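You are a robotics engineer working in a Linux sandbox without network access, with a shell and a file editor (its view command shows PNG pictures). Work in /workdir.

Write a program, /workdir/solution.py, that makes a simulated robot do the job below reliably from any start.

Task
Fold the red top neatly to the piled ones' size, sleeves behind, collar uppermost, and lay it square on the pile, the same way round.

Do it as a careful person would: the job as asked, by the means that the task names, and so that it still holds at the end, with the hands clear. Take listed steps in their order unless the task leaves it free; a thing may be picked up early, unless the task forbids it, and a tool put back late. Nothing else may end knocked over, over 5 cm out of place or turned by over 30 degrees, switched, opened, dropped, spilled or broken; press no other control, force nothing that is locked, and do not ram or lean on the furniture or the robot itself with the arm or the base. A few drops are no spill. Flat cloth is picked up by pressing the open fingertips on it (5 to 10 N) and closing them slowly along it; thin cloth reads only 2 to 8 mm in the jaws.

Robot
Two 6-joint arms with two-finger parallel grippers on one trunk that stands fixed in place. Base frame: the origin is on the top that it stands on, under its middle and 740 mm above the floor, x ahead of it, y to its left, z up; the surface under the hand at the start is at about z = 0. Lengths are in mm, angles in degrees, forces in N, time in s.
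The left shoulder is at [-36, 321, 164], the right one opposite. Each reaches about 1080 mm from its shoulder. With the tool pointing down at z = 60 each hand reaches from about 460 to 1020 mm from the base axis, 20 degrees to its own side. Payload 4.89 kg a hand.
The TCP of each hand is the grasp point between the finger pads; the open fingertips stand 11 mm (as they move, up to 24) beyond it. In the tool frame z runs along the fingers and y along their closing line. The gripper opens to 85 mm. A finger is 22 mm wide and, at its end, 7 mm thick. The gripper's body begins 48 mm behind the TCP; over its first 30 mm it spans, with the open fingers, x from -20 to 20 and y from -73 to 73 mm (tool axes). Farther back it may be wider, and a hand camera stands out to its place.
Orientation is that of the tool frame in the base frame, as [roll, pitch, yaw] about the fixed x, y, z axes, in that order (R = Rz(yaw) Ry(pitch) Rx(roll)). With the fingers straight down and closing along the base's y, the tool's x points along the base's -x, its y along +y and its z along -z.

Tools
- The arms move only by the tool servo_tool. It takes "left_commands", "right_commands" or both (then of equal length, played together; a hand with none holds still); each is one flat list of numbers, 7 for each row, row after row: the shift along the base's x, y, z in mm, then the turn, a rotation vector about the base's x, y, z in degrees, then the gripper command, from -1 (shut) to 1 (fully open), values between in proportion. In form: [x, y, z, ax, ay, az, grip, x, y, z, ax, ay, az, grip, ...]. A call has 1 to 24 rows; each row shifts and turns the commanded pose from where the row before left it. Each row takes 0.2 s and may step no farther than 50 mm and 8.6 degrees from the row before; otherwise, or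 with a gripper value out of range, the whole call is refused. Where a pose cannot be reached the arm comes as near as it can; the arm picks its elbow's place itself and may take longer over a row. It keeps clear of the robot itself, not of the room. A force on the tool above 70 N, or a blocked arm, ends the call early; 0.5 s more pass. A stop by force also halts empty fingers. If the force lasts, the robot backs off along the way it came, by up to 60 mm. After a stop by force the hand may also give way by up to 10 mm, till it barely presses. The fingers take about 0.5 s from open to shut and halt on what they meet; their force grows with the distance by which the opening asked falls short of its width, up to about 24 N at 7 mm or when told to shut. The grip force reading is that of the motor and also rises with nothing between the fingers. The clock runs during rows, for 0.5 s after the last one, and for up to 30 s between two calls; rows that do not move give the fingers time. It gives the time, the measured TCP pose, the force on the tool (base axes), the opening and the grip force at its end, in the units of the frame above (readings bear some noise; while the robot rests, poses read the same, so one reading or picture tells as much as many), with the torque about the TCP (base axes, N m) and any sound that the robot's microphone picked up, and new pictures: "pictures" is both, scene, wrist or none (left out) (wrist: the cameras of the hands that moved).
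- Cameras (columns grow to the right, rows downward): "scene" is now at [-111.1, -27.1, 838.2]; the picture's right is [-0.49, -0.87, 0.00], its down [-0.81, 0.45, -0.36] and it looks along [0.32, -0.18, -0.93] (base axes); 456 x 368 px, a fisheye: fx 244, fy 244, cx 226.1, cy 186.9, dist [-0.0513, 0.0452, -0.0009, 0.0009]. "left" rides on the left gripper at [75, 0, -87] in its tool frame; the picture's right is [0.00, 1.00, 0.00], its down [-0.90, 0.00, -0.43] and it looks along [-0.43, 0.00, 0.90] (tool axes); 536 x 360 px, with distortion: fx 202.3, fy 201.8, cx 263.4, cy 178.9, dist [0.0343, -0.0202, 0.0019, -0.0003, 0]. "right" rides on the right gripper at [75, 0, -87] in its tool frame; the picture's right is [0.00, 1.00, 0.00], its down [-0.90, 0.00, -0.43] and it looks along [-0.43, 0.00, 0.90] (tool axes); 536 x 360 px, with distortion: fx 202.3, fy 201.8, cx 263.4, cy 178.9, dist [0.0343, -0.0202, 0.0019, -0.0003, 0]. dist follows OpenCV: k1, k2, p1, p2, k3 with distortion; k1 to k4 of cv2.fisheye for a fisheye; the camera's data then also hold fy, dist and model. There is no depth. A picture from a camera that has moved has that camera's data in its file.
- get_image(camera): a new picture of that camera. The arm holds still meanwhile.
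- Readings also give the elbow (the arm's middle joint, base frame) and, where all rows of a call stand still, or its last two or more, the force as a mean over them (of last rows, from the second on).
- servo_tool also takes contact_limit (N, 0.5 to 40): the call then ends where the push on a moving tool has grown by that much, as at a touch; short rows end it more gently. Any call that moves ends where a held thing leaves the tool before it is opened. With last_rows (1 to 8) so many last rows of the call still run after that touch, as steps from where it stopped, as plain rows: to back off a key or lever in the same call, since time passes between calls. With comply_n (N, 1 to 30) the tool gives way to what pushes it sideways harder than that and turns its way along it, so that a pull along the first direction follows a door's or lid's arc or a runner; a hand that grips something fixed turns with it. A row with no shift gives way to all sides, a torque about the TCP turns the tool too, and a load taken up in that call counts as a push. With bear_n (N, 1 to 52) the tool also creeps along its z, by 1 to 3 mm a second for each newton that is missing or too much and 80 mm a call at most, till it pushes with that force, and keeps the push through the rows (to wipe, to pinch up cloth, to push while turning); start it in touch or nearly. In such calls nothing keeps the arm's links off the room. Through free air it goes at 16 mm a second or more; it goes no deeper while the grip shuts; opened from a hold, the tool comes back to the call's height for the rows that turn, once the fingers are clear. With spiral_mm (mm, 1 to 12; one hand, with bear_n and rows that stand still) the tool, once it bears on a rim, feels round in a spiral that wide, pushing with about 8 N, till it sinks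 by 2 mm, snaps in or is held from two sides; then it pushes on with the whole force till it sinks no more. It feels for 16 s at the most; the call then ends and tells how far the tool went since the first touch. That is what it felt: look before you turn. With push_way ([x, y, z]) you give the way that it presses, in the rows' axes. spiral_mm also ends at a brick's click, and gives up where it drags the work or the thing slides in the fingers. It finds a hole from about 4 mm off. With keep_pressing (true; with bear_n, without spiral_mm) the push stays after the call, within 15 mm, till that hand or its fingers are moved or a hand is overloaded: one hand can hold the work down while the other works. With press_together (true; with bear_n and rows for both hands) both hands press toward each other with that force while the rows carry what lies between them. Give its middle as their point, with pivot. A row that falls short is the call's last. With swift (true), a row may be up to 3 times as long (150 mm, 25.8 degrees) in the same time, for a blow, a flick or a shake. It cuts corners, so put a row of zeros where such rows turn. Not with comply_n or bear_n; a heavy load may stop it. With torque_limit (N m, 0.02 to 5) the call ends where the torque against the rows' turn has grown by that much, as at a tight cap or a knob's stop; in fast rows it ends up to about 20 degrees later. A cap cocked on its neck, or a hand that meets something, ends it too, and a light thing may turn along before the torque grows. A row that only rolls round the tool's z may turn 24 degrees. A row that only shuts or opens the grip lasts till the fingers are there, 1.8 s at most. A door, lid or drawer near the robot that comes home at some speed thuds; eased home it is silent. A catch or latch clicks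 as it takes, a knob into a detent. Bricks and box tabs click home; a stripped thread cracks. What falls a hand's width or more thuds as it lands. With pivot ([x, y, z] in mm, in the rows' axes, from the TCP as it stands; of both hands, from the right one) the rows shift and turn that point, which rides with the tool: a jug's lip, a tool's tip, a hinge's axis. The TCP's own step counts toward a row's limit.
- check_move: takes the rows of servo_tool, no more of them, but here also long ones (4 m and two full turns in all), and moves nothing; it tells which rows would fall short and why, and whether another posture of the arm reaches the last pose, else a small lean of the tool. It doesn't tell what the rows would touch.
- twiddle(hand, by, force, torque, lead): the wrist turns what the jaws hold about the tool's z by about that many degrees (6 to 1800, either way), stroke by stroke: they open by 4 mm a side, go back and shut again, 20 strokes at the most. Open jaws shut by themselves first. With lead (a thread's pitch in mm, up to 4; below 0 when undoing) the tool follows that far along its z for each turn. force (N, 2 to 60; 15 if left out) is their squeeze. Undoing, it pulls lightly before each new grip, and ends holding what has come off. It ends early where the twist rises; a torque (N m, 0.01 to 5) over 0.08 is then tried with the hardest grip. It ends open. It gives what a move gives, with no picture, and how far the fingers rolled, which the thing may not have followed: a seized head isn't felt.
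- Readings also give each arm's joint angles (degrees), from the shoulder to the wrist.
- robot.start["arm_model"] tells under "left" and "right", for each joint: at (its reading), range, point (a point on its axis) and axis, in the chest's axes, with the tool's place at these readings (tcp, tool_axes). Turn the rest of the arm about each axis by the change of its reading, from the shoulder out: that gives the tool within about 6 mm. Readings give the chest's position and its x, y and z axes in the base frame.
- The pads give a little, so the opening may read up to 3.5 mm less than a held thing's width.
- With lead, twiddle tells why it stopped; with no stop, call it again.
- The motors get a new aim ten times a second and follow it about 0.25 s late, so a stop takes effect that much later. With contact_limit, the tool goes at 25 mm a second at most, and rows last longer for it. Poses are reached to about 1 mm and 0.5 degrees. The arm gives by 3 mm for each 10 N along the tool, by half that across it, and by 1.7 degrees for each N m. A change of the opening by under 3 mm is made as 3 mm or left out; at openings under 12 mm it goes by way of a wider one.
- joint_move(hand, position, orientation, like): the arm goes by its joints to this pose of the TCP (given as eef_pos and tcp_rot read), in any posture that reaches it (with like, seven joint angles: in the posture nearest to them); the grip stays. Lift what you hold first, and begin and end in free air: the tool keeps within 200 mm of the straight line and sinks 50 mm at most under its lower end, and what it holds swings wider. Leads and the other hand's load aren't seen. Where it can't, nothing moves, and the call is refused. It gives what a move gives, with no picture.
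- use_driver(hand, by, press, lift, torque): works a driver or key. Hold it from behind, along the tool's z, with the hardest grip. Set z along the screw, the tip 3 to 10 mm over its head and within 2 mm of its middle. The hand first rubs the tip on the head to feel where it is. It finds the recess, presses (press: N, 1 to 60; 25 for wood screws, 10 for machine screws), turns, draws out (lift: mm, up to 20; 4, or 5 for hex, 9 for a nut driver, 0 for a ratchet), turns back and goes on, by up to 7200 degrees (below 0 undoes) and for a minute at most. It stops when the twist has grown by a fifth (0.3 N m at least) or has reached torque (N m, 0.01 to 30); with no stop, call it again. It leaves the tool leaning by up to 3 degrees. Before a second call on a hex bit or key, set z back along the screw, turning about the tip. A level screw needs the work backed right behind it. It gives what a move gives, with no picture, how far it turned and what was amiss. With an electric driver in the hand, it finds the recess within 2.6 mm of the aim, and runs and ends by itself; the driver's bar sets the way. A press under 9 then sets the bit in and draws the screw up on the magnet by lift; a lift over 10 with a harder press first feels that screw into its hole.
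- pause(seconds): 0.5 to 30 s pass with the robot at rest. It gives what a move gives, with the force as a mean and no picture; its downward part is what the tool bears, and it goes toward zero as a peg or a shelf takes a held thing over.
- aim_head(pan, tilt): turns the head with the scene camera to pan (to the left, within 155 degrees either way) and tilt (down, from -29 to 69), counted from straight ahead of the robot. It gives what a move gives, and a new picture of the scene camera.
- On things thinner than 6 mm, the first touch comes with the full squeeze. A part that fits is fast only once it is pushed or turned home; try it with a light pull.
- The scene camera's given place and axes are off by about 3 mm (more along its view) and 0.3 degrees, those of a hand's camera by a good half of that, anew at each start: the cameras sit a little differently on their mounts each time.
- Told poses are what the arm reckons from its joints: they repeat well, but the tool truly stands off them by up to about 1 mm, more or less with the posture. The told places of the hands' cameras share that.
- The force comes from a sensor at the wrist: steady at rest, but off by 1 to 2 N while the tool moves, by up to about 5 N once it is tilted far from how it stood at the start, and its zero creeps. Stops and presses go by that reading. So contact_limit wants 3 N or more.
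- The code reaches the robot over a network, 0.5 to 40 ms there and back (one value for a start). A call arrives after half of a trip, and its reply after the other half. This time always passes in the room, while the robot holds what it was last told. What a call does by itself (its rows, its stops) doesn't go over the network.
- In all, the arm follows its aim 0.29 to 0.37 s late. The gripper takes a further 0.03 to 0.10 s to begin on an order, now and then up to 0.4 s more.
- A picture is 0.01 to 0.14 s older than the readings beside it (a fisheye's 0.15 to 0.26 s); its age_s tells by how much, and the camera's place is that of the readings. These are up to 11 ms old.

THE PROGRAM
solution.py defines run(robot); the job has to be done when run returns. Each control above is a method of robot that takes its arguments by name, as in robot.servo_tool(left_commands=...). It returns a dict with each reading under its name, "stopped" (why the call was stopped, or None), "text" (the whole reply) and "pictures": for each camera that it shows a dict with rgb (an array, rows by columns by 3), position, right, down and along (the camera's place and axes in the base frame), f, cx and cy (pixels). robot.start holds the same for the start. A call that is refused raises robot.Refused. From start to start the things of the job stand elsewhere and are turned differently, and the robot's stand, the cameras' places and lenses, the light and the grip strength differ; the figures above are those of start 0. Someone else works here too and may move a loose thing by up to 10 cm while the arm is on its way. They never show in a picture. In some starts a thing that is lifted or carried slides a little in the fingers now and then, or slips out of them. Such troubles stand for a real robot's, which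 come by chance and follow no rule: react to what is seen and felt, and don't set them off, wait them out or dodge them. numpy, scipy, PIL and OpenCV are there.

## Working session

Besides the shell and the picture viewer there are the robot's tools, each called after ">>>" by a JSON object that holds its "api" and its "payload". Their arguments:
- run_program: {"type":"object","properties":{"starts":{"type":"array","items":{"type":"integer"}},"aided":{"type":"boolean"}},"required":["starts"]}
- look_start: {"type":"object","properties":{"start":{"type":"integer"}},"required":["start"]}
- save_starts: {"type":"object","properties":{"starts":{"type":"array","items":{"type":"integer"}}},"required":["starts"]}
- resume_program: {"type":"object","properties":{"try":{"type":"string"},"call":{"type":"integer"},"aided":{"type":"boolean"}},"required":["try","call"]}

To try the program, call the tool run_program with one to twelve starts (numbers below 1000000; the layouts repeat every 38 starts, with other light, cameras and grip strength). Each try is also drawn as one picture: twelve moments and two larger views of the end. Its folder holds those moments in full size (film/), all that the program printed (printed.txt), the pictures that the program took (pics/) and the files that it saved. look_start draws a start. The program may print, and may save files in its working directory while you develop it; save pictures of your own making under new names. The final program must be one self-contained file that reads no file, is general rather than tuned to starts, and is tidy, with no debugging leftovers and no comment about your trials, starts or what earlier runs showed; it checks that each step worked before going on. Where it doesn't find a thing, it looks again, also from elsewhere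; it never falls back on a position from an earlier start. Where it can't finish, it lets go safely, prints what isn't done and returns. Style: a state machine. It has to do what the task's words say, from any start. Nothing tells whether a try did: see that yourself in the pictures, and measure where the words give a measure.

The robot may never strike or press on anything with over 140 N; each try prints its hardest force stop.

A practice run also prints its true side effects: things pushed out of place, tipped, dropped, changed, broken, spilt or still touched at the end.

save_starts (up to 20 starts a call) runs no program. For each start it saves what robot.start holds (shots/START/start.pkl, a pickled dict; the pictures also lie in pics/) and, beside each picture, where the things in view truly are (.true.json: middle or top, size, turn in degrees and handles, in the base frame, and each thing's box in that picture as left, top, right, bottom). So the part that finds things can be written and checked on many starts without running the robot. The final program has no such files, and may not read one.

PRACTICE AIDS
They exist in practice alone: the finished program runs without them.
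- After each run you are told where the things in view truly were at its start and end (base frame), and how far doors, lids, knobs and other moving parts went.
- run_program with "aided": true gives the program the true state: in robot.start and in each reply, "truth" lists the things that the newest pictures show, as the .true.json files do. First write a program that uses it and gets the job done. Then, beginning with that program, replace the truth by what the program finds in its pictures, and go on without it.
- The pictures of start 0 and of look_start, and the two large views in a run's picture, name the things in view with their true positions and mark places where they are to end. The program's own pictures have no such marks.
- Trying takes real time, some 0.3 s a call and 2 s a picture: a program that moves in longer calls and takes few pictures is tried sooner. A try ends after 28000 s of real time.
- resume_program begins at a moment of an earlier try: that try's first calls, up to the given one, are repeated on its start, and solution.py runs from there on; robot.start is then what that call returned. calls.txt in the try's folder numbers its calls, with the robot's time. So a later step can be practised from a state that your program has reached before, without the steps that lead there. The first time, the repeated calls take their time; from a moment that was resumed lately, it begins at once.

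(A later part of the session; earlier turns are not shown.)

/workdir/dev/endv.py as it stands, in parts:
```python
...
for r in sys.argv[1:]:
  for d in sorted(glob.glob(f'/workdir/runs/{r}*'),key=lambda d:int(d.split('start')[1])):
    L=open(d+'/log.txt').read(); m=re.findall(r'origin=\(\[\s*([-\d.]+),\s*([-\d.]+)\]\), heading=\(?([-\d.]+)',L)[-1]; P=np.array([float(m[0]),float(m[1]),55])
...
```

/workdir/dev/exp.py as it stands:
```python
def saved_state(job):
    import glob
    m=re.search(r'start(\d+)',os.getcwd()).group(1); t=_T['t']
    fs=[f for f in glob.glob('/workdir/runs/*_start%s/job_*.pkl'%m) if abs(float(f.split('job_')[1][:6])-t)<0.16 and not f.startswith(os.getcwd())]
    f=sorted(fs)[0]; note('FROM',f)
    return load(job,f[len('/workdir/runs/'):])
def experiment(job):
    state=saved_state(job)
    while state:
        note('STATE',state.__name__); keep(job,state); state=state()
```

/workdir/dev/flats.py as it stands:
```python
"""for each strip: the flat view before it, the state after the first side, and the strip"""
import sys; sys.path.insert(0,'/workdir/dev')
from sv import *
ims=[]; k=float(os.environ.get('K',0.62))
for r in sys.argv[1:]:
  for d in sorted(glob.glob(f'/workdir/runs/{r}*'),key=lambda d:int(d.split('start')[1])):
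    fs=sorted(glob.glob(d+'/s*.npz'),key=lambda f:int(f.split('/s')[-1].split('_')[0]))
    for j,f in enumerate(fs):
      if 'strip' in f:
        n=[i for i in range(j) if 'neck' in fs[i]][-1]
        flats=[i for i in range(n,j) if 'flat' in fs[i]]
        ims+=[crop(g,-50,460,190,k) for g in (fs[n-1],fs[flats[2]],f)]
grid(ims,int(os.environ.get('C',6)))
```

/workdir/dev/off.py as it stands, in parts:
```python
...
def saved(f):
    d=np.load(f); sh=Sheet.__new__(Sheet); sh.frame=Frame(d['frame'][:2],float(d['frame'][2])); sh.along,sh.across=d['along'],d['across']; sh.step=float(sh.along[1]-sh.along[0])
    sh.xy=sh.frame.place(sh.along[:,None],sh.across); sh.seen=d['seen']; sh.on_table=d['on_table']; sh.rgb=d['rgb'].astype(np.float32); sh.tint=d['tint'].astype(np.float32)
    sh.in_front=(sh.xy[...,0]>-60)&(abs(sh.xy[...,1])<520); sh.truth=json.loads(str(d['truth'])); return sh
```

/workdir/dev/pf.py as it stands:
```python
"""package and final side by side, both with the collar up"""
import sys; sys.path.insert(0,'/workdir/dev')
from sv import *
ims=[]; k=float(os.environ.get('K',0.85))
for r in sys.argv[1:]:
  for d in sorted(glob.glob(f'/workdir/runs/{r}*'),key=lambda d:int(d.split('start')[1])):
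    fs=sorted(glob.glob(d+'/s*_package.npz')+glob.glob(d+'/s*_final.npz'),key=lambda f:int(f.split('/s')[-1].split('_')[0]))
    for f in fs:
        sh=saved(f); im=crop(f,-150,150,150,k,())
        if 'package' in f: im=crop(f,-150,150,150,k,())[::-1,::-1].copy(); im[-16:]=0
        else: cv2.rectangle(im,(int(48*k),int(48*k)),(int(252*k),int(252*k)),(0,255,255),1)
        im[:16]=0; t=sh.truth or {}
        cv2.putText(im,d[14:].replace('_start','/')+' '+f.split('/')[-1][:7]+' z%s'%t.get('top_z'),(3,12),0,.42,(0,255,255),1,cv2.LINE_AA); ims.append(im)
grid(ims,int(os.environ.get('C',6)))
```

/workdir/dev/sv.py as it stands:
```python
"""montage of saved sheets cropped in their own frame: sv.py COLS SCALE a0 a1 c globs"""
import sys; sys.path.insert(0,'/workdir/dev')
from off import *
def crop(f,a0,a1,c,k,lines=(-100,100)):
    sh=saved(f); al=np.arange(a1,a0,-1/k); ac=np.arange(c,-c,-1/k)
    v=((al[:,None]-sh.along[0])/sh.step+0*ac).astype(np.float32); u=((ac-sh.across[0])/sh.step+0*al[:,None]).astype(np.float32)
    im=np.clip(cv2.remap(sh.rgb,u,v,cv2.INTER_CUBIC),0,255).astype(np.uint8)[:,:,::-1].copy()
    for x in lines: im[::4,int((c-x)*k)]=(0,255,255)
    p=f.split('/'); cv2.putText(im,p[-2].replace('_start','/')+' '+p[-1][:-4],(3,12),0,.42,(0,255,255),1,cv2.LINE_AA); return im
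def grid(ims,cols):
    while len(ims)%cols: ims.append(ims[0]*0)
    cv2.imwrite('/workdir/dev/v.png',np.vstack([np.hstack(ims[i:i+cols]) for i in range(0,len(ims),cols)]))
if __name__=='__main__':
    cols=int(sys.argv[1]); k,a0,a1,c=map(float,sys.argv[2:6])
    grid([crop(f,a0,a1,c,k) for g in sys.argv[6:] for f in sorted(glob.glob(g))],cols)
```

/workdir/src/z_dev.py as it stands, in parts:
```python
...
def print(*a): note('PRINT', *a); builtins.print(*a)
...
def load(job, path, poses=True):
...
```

```bash
cd /workdir; K=1.0 C=5 python3 dev/pf.py 036; cp dev/v.png dev/v1.png; python3 dev/flats.py 036; for s in 53 54 55 56 57 58; do echo $s $(ls runs/036_start$s | grep job_ | sed 's/job_0*//; s/.pkl//; s/\.[0-9]_/:/'); done
```

```text
53 :survey 3:choose_places 4:take_heap 16:hand_over 34:hand_over 53:stretch 65:take_hem 84:read_face 88:take_cuff 100:draw_crease 102:lay_sleeve 107:fold_corner 119:take_cuff 130:draw_crease 138:lay_sleeve 145:fold_corner 162:take_shoulders 176:fold_in_half 183:lay_on_pile 188:start_over 191:take_heap 196:hand_over 215:hand_over 230:stretch 241:take_hem 260:read_face 264:turn_over 271:hand_over 286:stretch 300:take_hem 317:read_face 322:take_cuff 331:draw_crease
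54 :survey 3:clear_shoulder 19:choose_places 21:take_heap 35:hand_over 46:hand_over 66:stretch 80:take_hem 101:read_face 106:take_cuff 115:draw_crease 120:lay_sleeve 126:fold_corner 128:take_cuff 139:draw_crease 143:lay_sleeve 148:fold_corner 159:fold_corner 172:take_shoulders 174:start_over 177:take_heap 182:hand_over 194:hand_over 216:stretch 229:take_hem 251:read_face 256:take_cuff 265:draw_crease 277:lay_sleeve 284:fold_corner 300:take_cuff 311:draw_crease 315:lay_sleeve 320:fold_corner 330:take_shoulders
55 :survey 3:clear_shoulder 21:choose_places 23:take_heap 36:hand_over 53:hand_over 68:stretch 81:take_hem 101:read_face 106:turn_over 112:hand_over 128:stretch 141:take_hem 164:read_face 169:turn_over 175:hand_over 192:stretch 205:take_hem 223:read_face 228:take_cuff 238:draw_crease 249:lay_sleeve 255:fold_corner 264:take_cuff 274:draw_crease 280:lay_sleeve 284:fold_corner 294:take_shoulders 307:fold_in_half 314:lay_on_pile
56 :survey 3:clear_shoulder 19:choose_places 21:take_heap 35:hand_over 47:hand_over 68:stretch 82:take_hem 105:read_face 111:take_cuff 121:draw_crease 132:lay_sleeve 139:fold_corner 149:take_cuff 160:draw_crease 164:lay_sleeve 168:fold_corner 177:take_shoulders 191:fold_in_half 199:lay_on_pile 221:verify 225:take_heap
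57 :survey 2:clear_shoulder 16:choose_places 18:take_heap 32:hand_over 44:hand_over 60:stretch 74:take_hem 97:read_face 101:take_cuff 112:draw_crease 116:lay_sleeve 120:fold_corner 131:take_cuff 141:draw_crease 153:lay_sleeve 160:fold_corner 173:take_shoulders 189:fold_in_half 196:lay_on_pile 202:start_over 205:take_heap 210:hand_over 229:hand_over 249:stretch 264:take_hem 282:read_face 287:turn_over 294:hand_over 310:stretch 324:take_hem
58 :survey 3:clear_shoulder 19:choose_places 22:take_heap 37:hand_over 48:hand_over 68:stretch 83:take_hem 101:read_face 107:take_cuff 117:draw_crease 120:lay_sleeve 125:fold_corner 135:take_cuff 146:draw_crease 157:lay_sleeve 164:fold_corner 175:take_shoulders 178:start_over 182:take_heap 187:hand_over 199:hand_over 219:stretch 233:take_hem 251:read_face 256:take_cuff 266:draw_crease 271:lay_sleeve 275:fold_corner 287:take_cuff 299:draw_crease 311:lay_sleeve 317:fold_corner 330:take_shoulders
```

View /workdir/dev/v.png

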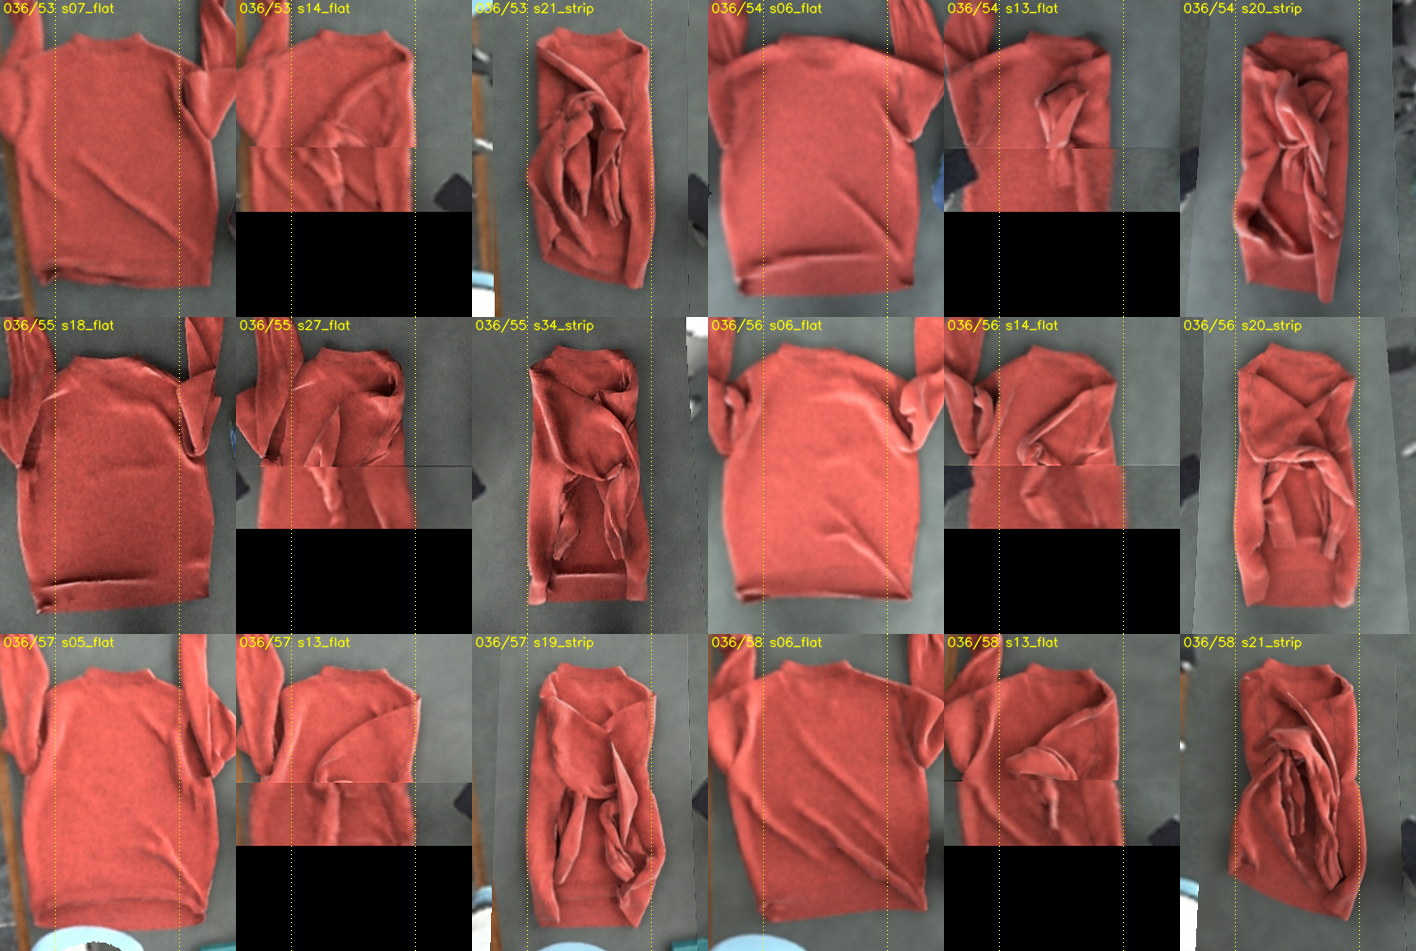

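View /workdir/dev/v1.png

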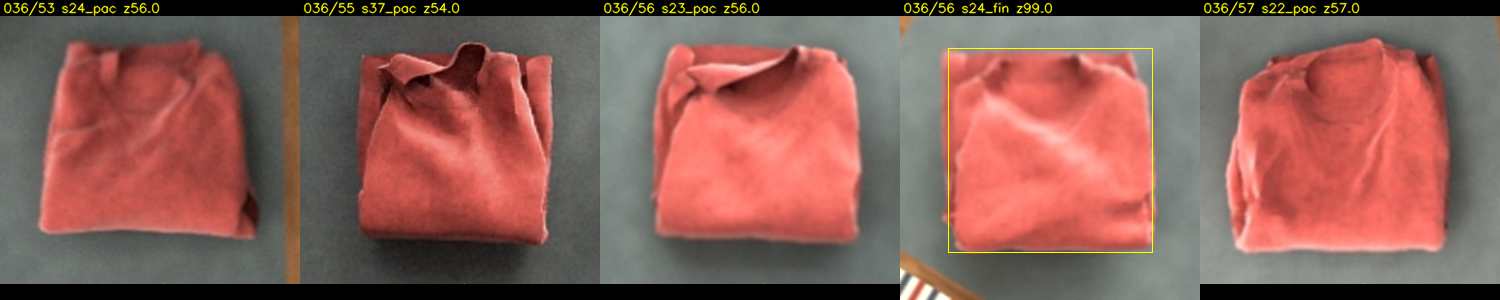

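```bash
cd /workdir; grep TOPZ runs/036_start56/log.txt | cut -c1-900; python3 - <<'EOF'
import json,glob
f=sorted(glob.glob('shots/0/**/*.true.json',recursive=True))[0]
for t in json.load(open(f)):
    if 'top' in str(t.get('name','')): print(t)
EOF
cat dev/off.py | head -40; grep -E "^corner|^hem|^cuff|plans" runs/036_start5[3478]/log.txt | sed 's/runs.036_start//; s/log.txt//' | grep -E "corner|hem" | cut -c1-150
```

```text
TOPZ {'name': 'red thermal top', 'centre': [563.0, -178.0, 67.0], 'corners': [[477.0, -89.0, 63.0], [452.0, -282.0, 59.0], [638.0, -329.0, 52.0], [669.0, -135.0, 62.0]], 'top_z': 99.0, 'lies_open': 0.24, 'neck': [543.0, -295.0, 59.0]}
"""offline perception on saved pictures"""
import sys,os,glob,json
NOTE=[1]
def note(*a):
    if NOTE[0]: print(*[('%.1f'%x if isinstance(x,(float,np.floating)) else x) for x in a],end=' ')
for f in 'a_base b_arms c_see'.split(): exec(open(f'/workdir/src/{f}.py').read())
np.set_printoptions(precision=0,suppress=True,linewidth=200)
def cam(f):
    c=json.load(open(f[:-4]+'.json')); c=c.get('camera',c) if isinstance(c.get('camera'),dict) else c
    c={k:(np.array(v) if isinstance(v,list) else v) for k,v in c.items()}; c['rgb']=cv2.imread(f)[:,:,::-1].copy(); c.setdefault('f',c.get('fx')); return c
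class FA:
    def __init__(s,f):
        s.c=cam(f); s.room=Room(edges=[Edge(toward(45),390),Edge(toward(-45),790)])
    def look(s,n): return s.c
    def links(s,h): return {}
def saved(f):
    d=np.load(f); sh=Sheet.__new__(Sheet); sh.frame=Frame(d['frame'][:2],float(d['frame'][2])); sh.along,sh.across=d['along'],d['across']; sh.step=float(sh.along[1]-sh.along[0])
    sh.xy=sh.frame.place(sh.along[:,None],sh.across); sh.seen=d['seen']; sh.on_table=d['on_table']; sh.rgb=d['rgb'].astype(np.float32); sh.tint=d['tint'].astype(np.float32)
    sh.in_front=(sh.xy[...,0]>-60)&(abs(sh.xy[...,1])<520); sh.truth=json.loads(str(d['truth'])); return sh
53/:hem [354. -29.] 177 270 0.8
53/:corner -1 [ -0. 113.] 115.0 hem 9.0
53/:corner 1 [ 73. 119.] 123.0 hem 11.0
53/:hem [322. -20.] 177 264 2.2
53/:hem [369. -24.] 180 275 0.5
54/:hem [333.   4.] 177 279 0.3
54/:corner -1 [-12.  55.] 59.0 hem -11.0
54/:corner 1 [ 35. 142.] 149.0 hem -3.0
54/:corner 1 [ 32. 135.] 133.0 hem -5.0
54/:hem [315.   5.] 175 266 1.4
54/:corner -1 [ -3. 102.] 105.0 hem -1.0
54/:corner 1 [ 24. 109.] 119.0 hem 3.0
57/:hem [364.  11.] 180 264 1.6
57/:corner -1 [  2. 134.] 139.0 hem 13.0
57/:corner 1 [-10. 113.] 119.0 hem -11.0
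57/:hem [376.  11.] 178 276 0.6
57/:hem [385.   8.] 180 278 0.2
58/:hem [391.  19.] 180 273 0.5
58/:corner -1 [ -5. 126.] 127.0 hem 5.0
58/:corner 1 [ 72. 118.] 123.0 hem 13.0
58/:hem [390.  14.] 178 268 0.9
58/:corner -1 [-12. 129.] 133.0 hem -11.0
58/:corner 1 [-11. 108.] 113.0 hem -9.0Traceback (most recent call last):
  File "<stdin>", line 4, in <module>
AttributeError: 'str' object has no attribute 'get'
```

```bash
cd /workdir; cat > dev/corn.py <<'EOF'
"""flat, corner views, strip; same scale, cropped to the lower half"""
import sys,glob,re; sys.path.insert(0,'/workdir/dev')
from off import *
rows=[]
for r in sys.argv[1:]:
  for d in sorted(glob.glob(f'/workdir/runs/{r}*'),key=lambda d:int(d.split('start')[1])):
    ims=[]
    for f in sorted(glob.glob(d+'/s*.npz'),key=lambda f:int(re.search(r'/s(\d+)_',f).group(1))):
        k=f.split('_')[-1][:-4]
        if k not in('flat','strip'): continue
        sh=saved(f)
        if sh.along[0]>0: continue
        a,c=np.meshgrid(np.arange(250,-40,-1.25),np.arange(190,-190,-1.25),indexing='ij')
        im=cv2.remap(sh.rgb,((c-sh.across[0])/sh.step).astype(np.float32),((a-sh.along[0])/sh.step).astype(np.float32),cv2.INTER_CUBIC)
        im=np.clip(im*1.15,0,255).astype(np.uint8)[:,:,::-1].copy()
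        for x in (-100,0,100): im[::5,int((190-x)/1.25)]=(0,255,255)
        im[200,::5]=(0,255,255)
        cv2.putText(im,d[14:].replace('_start','/')+' '+os.path.basename(f)[:-4],(3,14),0,.45,(255,255,255),1,cv2.LINE_AA)
        if k=='flat' and sh.along[-1]>500: ims=[]
        ims.append(im)
        if k=='strip':
            ims=ims[:3]+ims[-1:] if len(ims)>4 else ims
            while len(ims)<4: ims.append(im*0)
            rows.append(np.hstack(ims)); ims=[]
cv2.imwrite('/workdir/dev/v.png',np.vstack(rows))
EOF
python3 dev/corn.py 036
```

```text
(no output)
```

View /workdir/dev/v.png

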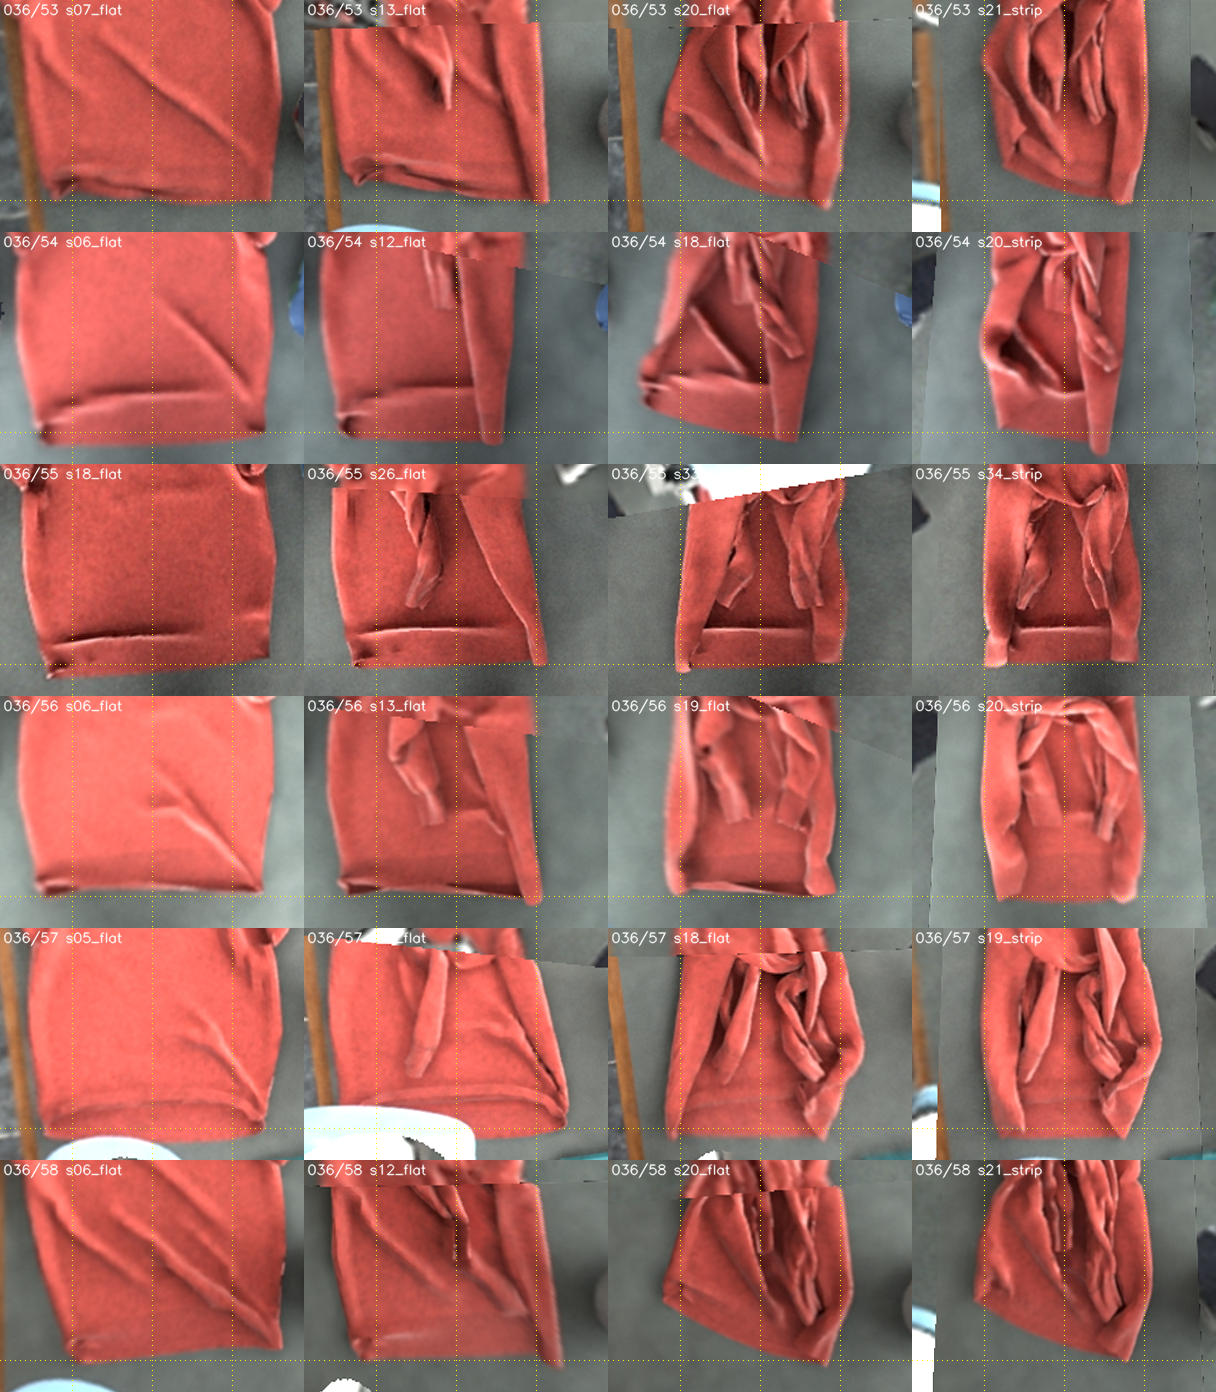

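```bash
cd /workdir; for r in 019 020 021 022 023 024 025 026 027 028 029 030 031 032 033; do f=$(ls -d runs/${r}_* | head -1); echo $r $(grep -oE "^    def (take_side|fold_side|take_cuff|draw_crease|lay_sleeve|fold_corner|fold_hem|take_corner|fold_sleeve|[a-z_]*side[a-z_]*)\(" $f/solution.py | sed 's/    def //'); done; f=$(ls -d runs/029_* | head -1); awk '/def (take_side|fold_side|take_cuff)/{p=1} /def (by_shoulders|take_shoulders)/{p=0} p' $f/solution.py | cut -c1-170 | head -90
```

```text
019 inside(
020 inside(
021 inside(
022 inside(
023 inside(
024 inside(
025 inside(
026 inside(
027 inside(
028 inside( fold_side(
029 inside( fold_side( draw_crease( lay_sleeve(
030 inside( over_side( take_cuff( draw_crease( lay_sleeve( fold_corner(
031 inside( over_side( take_cuff( draw_crease( lay_sleeve( fold_corner(
032 inside( over_side( take_cuff( draw_crease( lay_sleeve( fold_corner(
033 inside( over_side( take_cuff( draw_crease( lay_sleeve( fold_corner(
    def fold_side(self):
        """Fold one side over the back, by its hem corner and its cuff."""
        arms, body, side = self.arms, self.body, self.open_sides[0]
        sheet, mask = self.flat_view(body)
        edge = np.median(side_edges(sheet, mask, body, np.arange(30, 61, 5.0))[int(side < 0)])
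        hem = np.median(end_edge(sheet, mask, body, 100, side * (edge - np.arange(15, 41, 5.0)), -1))
        note('corner', side, hem, edge)  #D
        if abs(edge - HEM_WIDTH / 2) > 35 or abs(hem) > 45:
            raise Setback('a corner of the hem does not lie flat')
        corner = edge_grip(body.place(hem + 22, side * (edge - 22)), body.heading - 90 * side, 36)
        cuff = self.cuff_grip(sheet, mask, side)
        low = hem_hand(body)
        arms.follow(arms.pinch_for(
            (dict(zip((low, OTHER[low]), side_tracks(body, side, corner, cuff, high))), high / 3) for high in (90, 170)))
        arms.release([low], 22, ((25, 32), (40, 110)), -side * body.axes[1])
        self.holder = OTHER[low]
        return self.draw_crease

    def draw_crease(self):
        """Pull the sleeve on across the back till the crease has rolled to its place."""
        arms, body, side, hand = self.arms, self.body, self.open_sides[0], self.holder
        arms.park([OTHER[hand]], 'scene')
        for _ in range(4):
            armpit, shoulder = self.crease(side) - TOP_CREASE
            start = arms.here[hand]
            along, across = body.local(start.point) * [1, side]
            note('crease', side, armpit, shoulder, 'cuff', along, across, start.point[2])  #D
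            if armpit < 4 and shoulder < 9:
                break
            shift = np.clip(2.5 * (armpit - shoulder), max(-35, 130 - along), min(35, 230 - along))
            gain = np.clip(armpit + 0.15 * shift, 0, 30)
            span = np.hypot(TOP_CREASE + armpit - across, start.point[2]) + gain
            plans = [(arms.plan_on({hand: [replace(start, lean=FREE, speed=22, point=at(body.place(
                along + shift, side * (TOP_CREASE + armpit - gain - np.sqrt(span ** 2 - high ** 2))), high))]}), high)
                for high in np.minimum(start.point[2] + [0, 50, 100], 210)]
            arms.follow(min(plans, key=lambda option: option[0].cost + option[1] / 8)[0], 'scene')
        return self.lay_sleeve

    def lay_sleeve(self):
        """Lay the sleeve across the back and down the other side, where the last pinch will hold it too."""
        arms, body, side, hand = self.arms, self.body, self.open_sides.pop(0), self.holder
        arms.park([OTHER[hand]])
        start = arms.here[hand]
        steps = ((215, 95, 140, 0, 40), (195, 72, 115, 0.4, 35), (140, 62, 65, 0.8, 30), (90, 55, 18, 1, 30))
        arms.follow(min((arms.plan_on({hand: [
            Way(at(body.place(along, -side * across), height), start.yaw - side * share * turn, speed=speed, rows=0)
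            for along, across, height, share, speed in steps]}) for turn in (55, 0)), key=lambda plan: plan.cost - 3 * (plan.ways[hand][-1].yaw != start.yaw)))
        arms.release([hand], 50)
        return self.fold_side if self.open_sides else self.fold_in_half

    def fold_in_half(self):
        """Draw the top by its shoulders to where the hands have room, and fold the collar onto the hem."""
        arms, pile = self.arms, self.room.pile
        sheet = self.close_view(self.body, (0, 420), (-130, 130), 350, 1.5)
        mask = sheet.red()
        snap('strip', sheet)  #D
        left, right = side_edges(sheet, mask, self.body, np.arange(40, 361, 10.0))
        note('sides', left[::2], right[::2])  #D
        if not pile.width - 40 < np.median(left + right) < pile.width + 35 or max(left + right) > pile.width + 55:
            raise Setback('the sides are not folded in as they should be')
        body = self.body.moved(across=np.median(left - right) / 2)
        grips, start = end_grips(sheet, mask, body, 300, self.side * SHOULDER_GRIP, 24, 40)
        across, span = self.side * (SHOULDER_GRIP + 2), start - np.median(
            end_edge(sheet, mask, body, 100, np.arange(-80, 81, 10.0), -1))

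        beyond = np.clip(380 - span, 0, 30)

        def fold_back(far, hem):
            return [abreast(body, far + share * (hem - far), across, height, speed=35, rows=0,
                            liked=-20 * body.axes[0] if share == 1 else None)
                    for share, height in ((0.25, 135), (0.55, 145), (0.85, 80), (1, 24))]

        plan = arms.pinch_for(
            (paired(grips, sweep(body, across, ((start + 5, 20, 20),)) + [abreast(body, far, across, 110, speed=30)]
                    + fold_back(far, far + 40 - span - beyond)), (470 - far) / 5) for far in (470, 440, 410, 380))
        drawn = next(i for i, way in enumerate(plan.ways[LEFT]) if i and way.rows)
        arms.follow(plan.part(0, drawn + 1), 'scene')
        far = body.local(arms.here[LEFT].point)[0]
        sheet = Sheet(arms, 'scene', body, (-60, 300), (-160, 160), 2, 5)
        hem = np.median(end_edge(sheet, sheet.red(), body, 200, np.arange(-80, 81, 10.0), -1))
        note('drawn', far, 'span', span, 'hem', hem, 'expected', far + 40 - span)  #D
        snap('drawn', sheet)  #D
        if abs(far + 40 - span - hem) > 30:
            hem = far + 40 - span
        arms.carry({hand: ways[1:] for hand, ways in paired(arms.here, fold_back(far, hem - beyond)).items()})
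        arms.release(HANDS, 24, ((14, 8), (24, 40), (24, 90)), -body.axes[0])
        self.package = body.moved(hem - beyond + 88)
        return self.lay_on_pile

    def lay_on_pile(self):
```

```bash
cd /workdir; for d in runs/03[456]_*; do echo ${d#runs/} $(grep -E "place lane|^side |edges" $d/log.txt | awk '/place lane/{printf "L%s %s%s%s %s | ", $3,$4,$5,$6,$7} /^side -?1$/{printf "side %s: ",$2} /edges/{printf "%s", ($2=="2"?"s":"H")}'); done
```

```text
034_start12 L1 [140.-260.] 60.0 | L-1 [300.220.]-105.0 11 | side 1: HHHHHsss
034_start14 L1 [100.-240.] 45.0 | L-1 [460.120.]-127.5 40 | side 1: HHHHssss
034_start2 L1 [140.-240.] 60.0 | L-1 [400.180.]-120.0 14 | side 1: HHHHsssss
034_start21 L1 [240.-220.] 37.5 | L-1 [620.140.]-135.0 0 | side -1: sssssHHHH
034_start36 L1 [120.-280.] 45.0 | L-1 [160.-280.] 82.5 | side 1: HHHHssss
034_start7 L1 [120.-280.] 60.0 | L-1 [460.120.]-127.5 14 | side 1: HHHHHHsssss
035_start38 L1 [220.-240.] 30.0 | L-1 [660.40.]-150.0 0 | side -1: sssHHHHH
035_start39 L1 [120.240.]-52.5 5 | L-1 [540.60.]-135.0 9 | side 1: sssssHHHHH
035_start44 L1 [160.-240.] 45.0 | L-1 [460.-180.] 127.5 | side 1: HsssssHsssHssssssssss
035_start47 L1 [140.-280.] 60.0 | L-1 [460.120.]-127.5 11 | side 1: Hssssssss
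035_start49 L1 [160.-240.] 45.0 | L-1 [540.80.]-135.0 8 | side 1: HHHHHsssss
035_start51 L1 [140.-260.] 60.0 | L-1 [460.140.]-127.5 13 | side 1: HsssssssHHHHssss
036_start53 L1 [120.220.]-52.5 9 | L-1 [520.60.]-135.0 22 | side 1: sssHHssss
036_start54 L1 [140.-240.] 60.0 | L-1 [400.160.]-120.0 18 | side 1: HssssssHHHHHssss
036_start55 L1 [140.-260.] 52.5 | L-1 [400.180.]-120.0 13 | side 1: HHssssssss
036_start56 L1 [140.-260.] 60.0 | L-1 [460.120.]-127.5 11 | side 1: HHHHssss
036_start57 L1 [120.280.]-52.5 10 | L-1 [460.140.]-127.5 13 | side 1: ssssHHHH
036_start58 L1 [100.240.]-45.0 6 | L-1 [460.120.]-127.5 7 | side 1: sssHHssssssssHHHHH
```

```bash
cd /workdir; f=$(ls -d runs/029_* | head -1); awk '/^def side_tracks/{p=1} /^class Job/{p=0} p' $f/solution.py | cut -c1-170 | head -30; grep -E "PRINT|^sides" runs/028_*/log.txt runs/029_*/log.txt | cut -c6-200 | sed 's/log.txt//' | tr -s ' ' | head -50; python3 - <<'EOF'
import cv2,glob,numpy as np,re
ims=[]
for r in ('028','029','032','033','034'):
    for f in sorted(glob.glob(f'/workdir/runs/{r}_*/s*_strip.png')):
        im=cv2.imread(f); h,w=im.shape[:2]; im=im[int(h*.14):int(h*.86),int(w*.2):int(w*.8)]; im=cv2.resize(im,(150,240),interpolation=cv2.INTER_AREA)
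        cv2.putText(im,f[14:].split('/')[0].replace('_start','/'),(2,12),0,.4,(0,255,255),1,cv2.LINE_AA); ims.append(im)
while len(ims)%10: ims.append(ims[0]*0)
cv2.imwrite('/workdir/dev/v.png',np.vstack([np.hstack(ims[i:i+10]) for i in range(0,len(ims),10)]))
EOF
```

```text
def side_tracks(body, side, corner, cuff, high):
    """The tracks that lay a hem corner over and pull that side's sleeve across, at the height `high`."""
    def way(along, across, height, yaw, speed):
        return Way(at(body.place(along, side * across), height), yaw, speed=speed, rows=0)

    along, across = body.local(corner.point[:2] + corner.slide) * [1, side]
    flap = across - HEM_CREASE
    pull = np.sqrt((SLEEVE_REACH - TOP_CREASE) ** 2 - high ** 2) - TOP_CREASE - 12
    steps = (((along, across, 8), (body.local(cuff.point)[0] - 50, 135, 130), 15, 60),
             ((along, across, 14), (320, 50, 215), 70, 60),
             ((along - 8, HEM_CREASE - flap / 5, flap + 25), (235, 74 - pull, high / 2 + 130), 110, 50),
             ((along - 10, HEM_CREASE - flap - 12, 12), (185, -pull, high), 120, 30))
    corners = [way(*place, corner.yaw, speed) for place, _, _, speed in steps]
    corners[-1].liked = -30 * side * body.axes[1]
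    return [corner] + corners, [cuff] + [way(*place, cuff.yaw - side * turn, speed) for _, place, turn, speed in steps]


028_start1/:sides [ 99. 107. 113. 114. 117. 120. 122. 120. 116. 114. 120. 123. 125. 126. 126. 128. 126.] [ 92. 95. 100. 101. 103. 104. 104. 103. 99. 95. 91. 91. 92. 97. 103. 106. 10
028_start10/:sides [104. 104. 107. 109. 110. 110. 111. 111. 113. 113. 114. 113. 113. 113. 114. 116. 117.] [ 97. 98. 100. 101. 103. 103. 103. 101. 101. 100. 97. 94. 94. 92. 90. 95. 1
028_start10/:PRINT lay_on_pile: the folded top is not the size of the pile
028_start13/:sides [ 98. 105. 107. 118. 123. 125. 125. 123. 122. 125. 128. 129. 132. 134. 135. 134. 134.] [ 86. 88. 89. 94. 98. 104. 109. 113. 115. 113. 113. 112. 110. 109. 106. 101. 
028_start13/:PRINT fold_in_half: the sides are not folded in as they should be
028_start14/:PRINT read_face: the top does not lie flat
028_start14/:sides [136. 141. 146. 150. 152. 147. 141. 134. 131. 125. 125. 122. 118. 113. 107. 101. 95.] [103. 107. 110. 112. 113. 115. 117. 118. 118. 116. 115. 112. 109. 106. 104. 101. 
028_start14/:PRINT fold_in_half: the sides are not folded in as they should be
028_start16/:sides [ 95. 96. 101. 105. 108. 113. 114. 119. 122. 123. 126. 128. 129. 131. 131. 132. 131.] [ 98. 100. 103. 104. 106. 107. 107. 107. 107. 107. 106. 104. 104. 107. 109. 113. 1
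028_start16/:PRINT fold_in_half: the sides are not folded in as they should be
028_start16/:sides [ 95. 99. 104. 107. 110. 110. 113. 114. 114. 119. 123. 126. 128. 125. 128. 129. 126.] [ 98. 97. 98. 106. 113. 118. 119. 118. 113. 109. 100. 97. 95. 91. 85. 85. 
028_start2/:sides [ 92. 101. 107. 113. 119. 119. 117. 116. 113. 116. 126. 129. 131. 134. 137. 138. 128.] [ 94. 98. 102. 104. 106. 106. 107. 107. 109. 107. 106. 104. 100. 94. 88. 80. 7
028_start2/:PRINT fold_in_half: the sides are not folded in as they should be
028_start21/:sides [ 92. 95. 96. 99. 104. 102. 103. 104. 96. 105. 104. 101. 98. 92. 87. 81. 74.] [ 95. 94. 95. 98. 103. 106. 107. 109. 110. 110. 109. 104. 100. 97. 92. 89. 
028_start21/:PRINT fold_in_half: a pinch caught no cloth
028_start21/:sides [ 93. 95. 98. 101. 104. 105. 105. 105. 104. 102. 101. 99. 95. 90. 83. 75. 63.] [100. 98. 101. 103. 106. 109. 110. 112. 115. 116. 112. 107. 102. 98. 94. 89. 
028_start21/:PRINT fold_in_half: the cloth slipped out of the fingers
028_start21/:sides [ 83. 84. 92. 93. 99. 102. 104. 104. 101. 102. 105. 112. 117. 123. 125. 128. 117.] [ 94. 94. 94. 98. 103. 106. 109. 112. 113. 113. 113. 115. 116. 116. 116. 118. 1
028_start21/:PRINT fold_in_half: the sides are not folded in as they should be
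028_start22/:sides [104. 107. 113. 117. 117. 119. 120. 122. 123. 125. 126. 125. 125. 126. 128. 138. 143.] [ 89. 91. 92. 95. 97. 97. 100. 101. 106. 110. 112. 111. 110. 109. 107. 105. 1
028_start22/:PRINT fold_in_half: the sides are not folded in as they should be
028_start26/:sides [117. 125. 128. 129. 129. 118. 117. 122. 123. 122. 122. 120. 118. 116. 111. 113. 116.] [100. 103. 104. 106. 109. 109. 110. 107. 103. 102. 94. 88. 94. 98. 100. 100. 
028_start26/:PRINT fold_in_half: the sides are not folded in as they should be
028_start3/:sides [117. 119. 119. 116. 114. 113. 113. 113. 114. 116. 116. 117. 117. 116. 116. 120. 125.] [ 98. 101. 103. 106. 107. 110. 112. 112. 111. 110. 107. 104. 101. 98. 94. 95. 9
028_start3/:PRINT fold_in_half: the sides are not folded in as they should be
028_start3/:sides [ 87. 90. 93. 96. 98. 100. 105. 111. 116. 116. 117. 126. 131. 134. 137. 138. 116.] [ 93. 98. 100. 101. 101. 103. 103. 101. 101. 96. 89. 83. 76. 65. 54. 42. 3
028_start36/:sides [105. 108. 111. 113. 114. 116. 117. 117. 119. 120. 122. 122. 123. 126. 128. 129. 129.] [ 90. 95. 98. 101. 104. 106. 109. 109. 109. 107. 106. 104. 103. 101. 95. 91. 
028_start8/:sides [ 87. 89. 93. 102. 101. 99. 105. 116. 125. 126. 128. 129. 131. 128. 128. 126. 122.] [ 94. 98. 102. 106. 107. 109. 110. 109. 109. 107. 104. 101. 98. 95. 88. 85. 8
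028_start8/:PRINT lay_on_pile: the folded top is not the size of the pile
028_start8/:PRINT read_face: the top does not lie flat
029_start0/:PRINT choose_places: the left hand finds no way
029_start0/:sides [ 89. 90. 93. 98. 101. 104. 104. 102. 101. 102. 101. 96. 90. 84. 78. 72. 66.] [ 92. 94. 98. 103. 107. 112. 113. 112. 109. 101. 94. 84. 74. 64. 51. 39. 2
029_start0/:PRINT lay_on_pile: the folded top is not the size of the pile
029_start1/:sides [ 92. 92. 92. 93. 95. 98. 102. 108. 113. 111. 110. 108. 111. 111. 107. 105. 104.] [77. 80. 79. 80. 82. 83. 83. 85. 88. 91. 91. 92. 92. 92. 91. 94. 92.]
029_start14/:PRINT draw_crease: the right hand finds no way
029_start14/:PRINT hand_over: the right hand finds no way
029_start14/:PRINT let_go: the right hand finds no way
029_start14/:PRINT take_heap: the right hand finds no way
029_start14/:PRINT take_heap: the right hand finds no way
029_start14/:PRINT take_heap: the right hand finds no way
029_start14/:PRINT take_heap: the right hand finds no way
029_start14/:PRINT take_heap: the right hand finds no way
029_start14/:PRINT take_heap: the right hand finds no way
029_start14/:PRINT Not done: the top is not folded on the pile.
029_start2/:PRINT fold_side: a move was stopped: the arm fell short
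029_start2/:PRINT hand_over: the right hand finds no way
029_start2/:PRINT let_go: the right hand finds no way
029_start2/:PRINT take_heap: the right hand finds no way
029_start2/:PRINT take_heap: the right hand finds no way
029_start2/:PRINT take_heap: the right hand finds no way
```

View /workdir/dev/v.png

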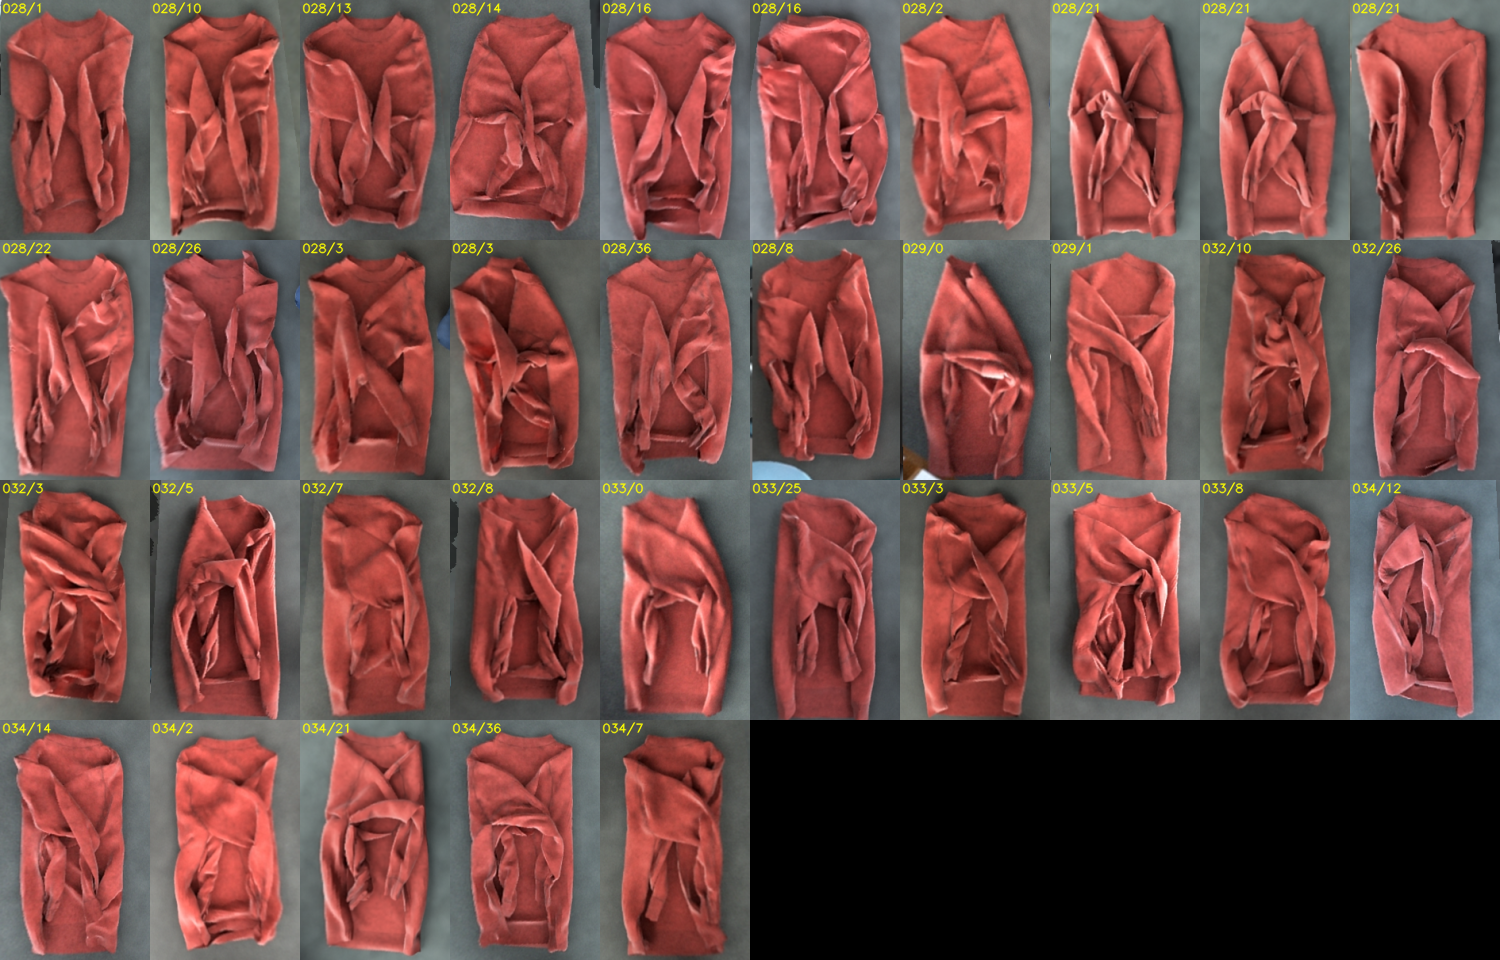

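```bash
cd /workdir; python3 dev/corn.py 035; python3 -c "
import cv2; im=cv2.imread('/workdir/dev/v.png'); cv2.imwrite('/workdir/dev/v.png',cv2.resize(im,None,fx=.8,fy=.8,interpolation=cv2.INTER_AREA))"; grep -E "^corner" runs/035_*/log.txt | cut -c6-80 | sed 's/log.txt//' | tr -s ' ' | paste - -
```

```text
035_start38/:corner -1 [ 3. 104.] 107.0 hem 15.0	035_start38/:corner 1 [ 11. 109.] 112.0 hem 7.0
035_start39/:corner -1 [-14. 92.] 93.0 hem -11.0	035_start39/:corner 1 [-12. 101.] 101.0 hem -13.0
035_start44/:corner -1 [-12. 97.] 99.0 hem -1.0	035_start44/:corner 1 [ 50. 154.] 155.0 hem 5.0
035_start44/:corner -1 [ -4. 112.] 113.0 hem -3.0	035_start44/:corner 1 [ 29. 136.] 135.0 hem 3.0
035_start47/:corner -1 [-8. 90.] 93.0 hem -5.0	035_start47/:corner 1 [ 4. 108.] 113.0 hem -3.0
035_start49/:corner -1 [ -8. 108.] 108.0 hem -7.0	035_start49/:corner 1 [-6. 7.] 17.0 hem -9.0
035_start51/:corner -1 [-14. 97.] 99.0 hem -15.0	035_start51/:corner 1 [-10. 104.] 107.0 hem -13.0
035_start51/:corner -1 [ -4. 121.] 123.0 hem -7.0	035_start51/:corner 1 [ 3. 98.] 106.0 hem -5.0
```

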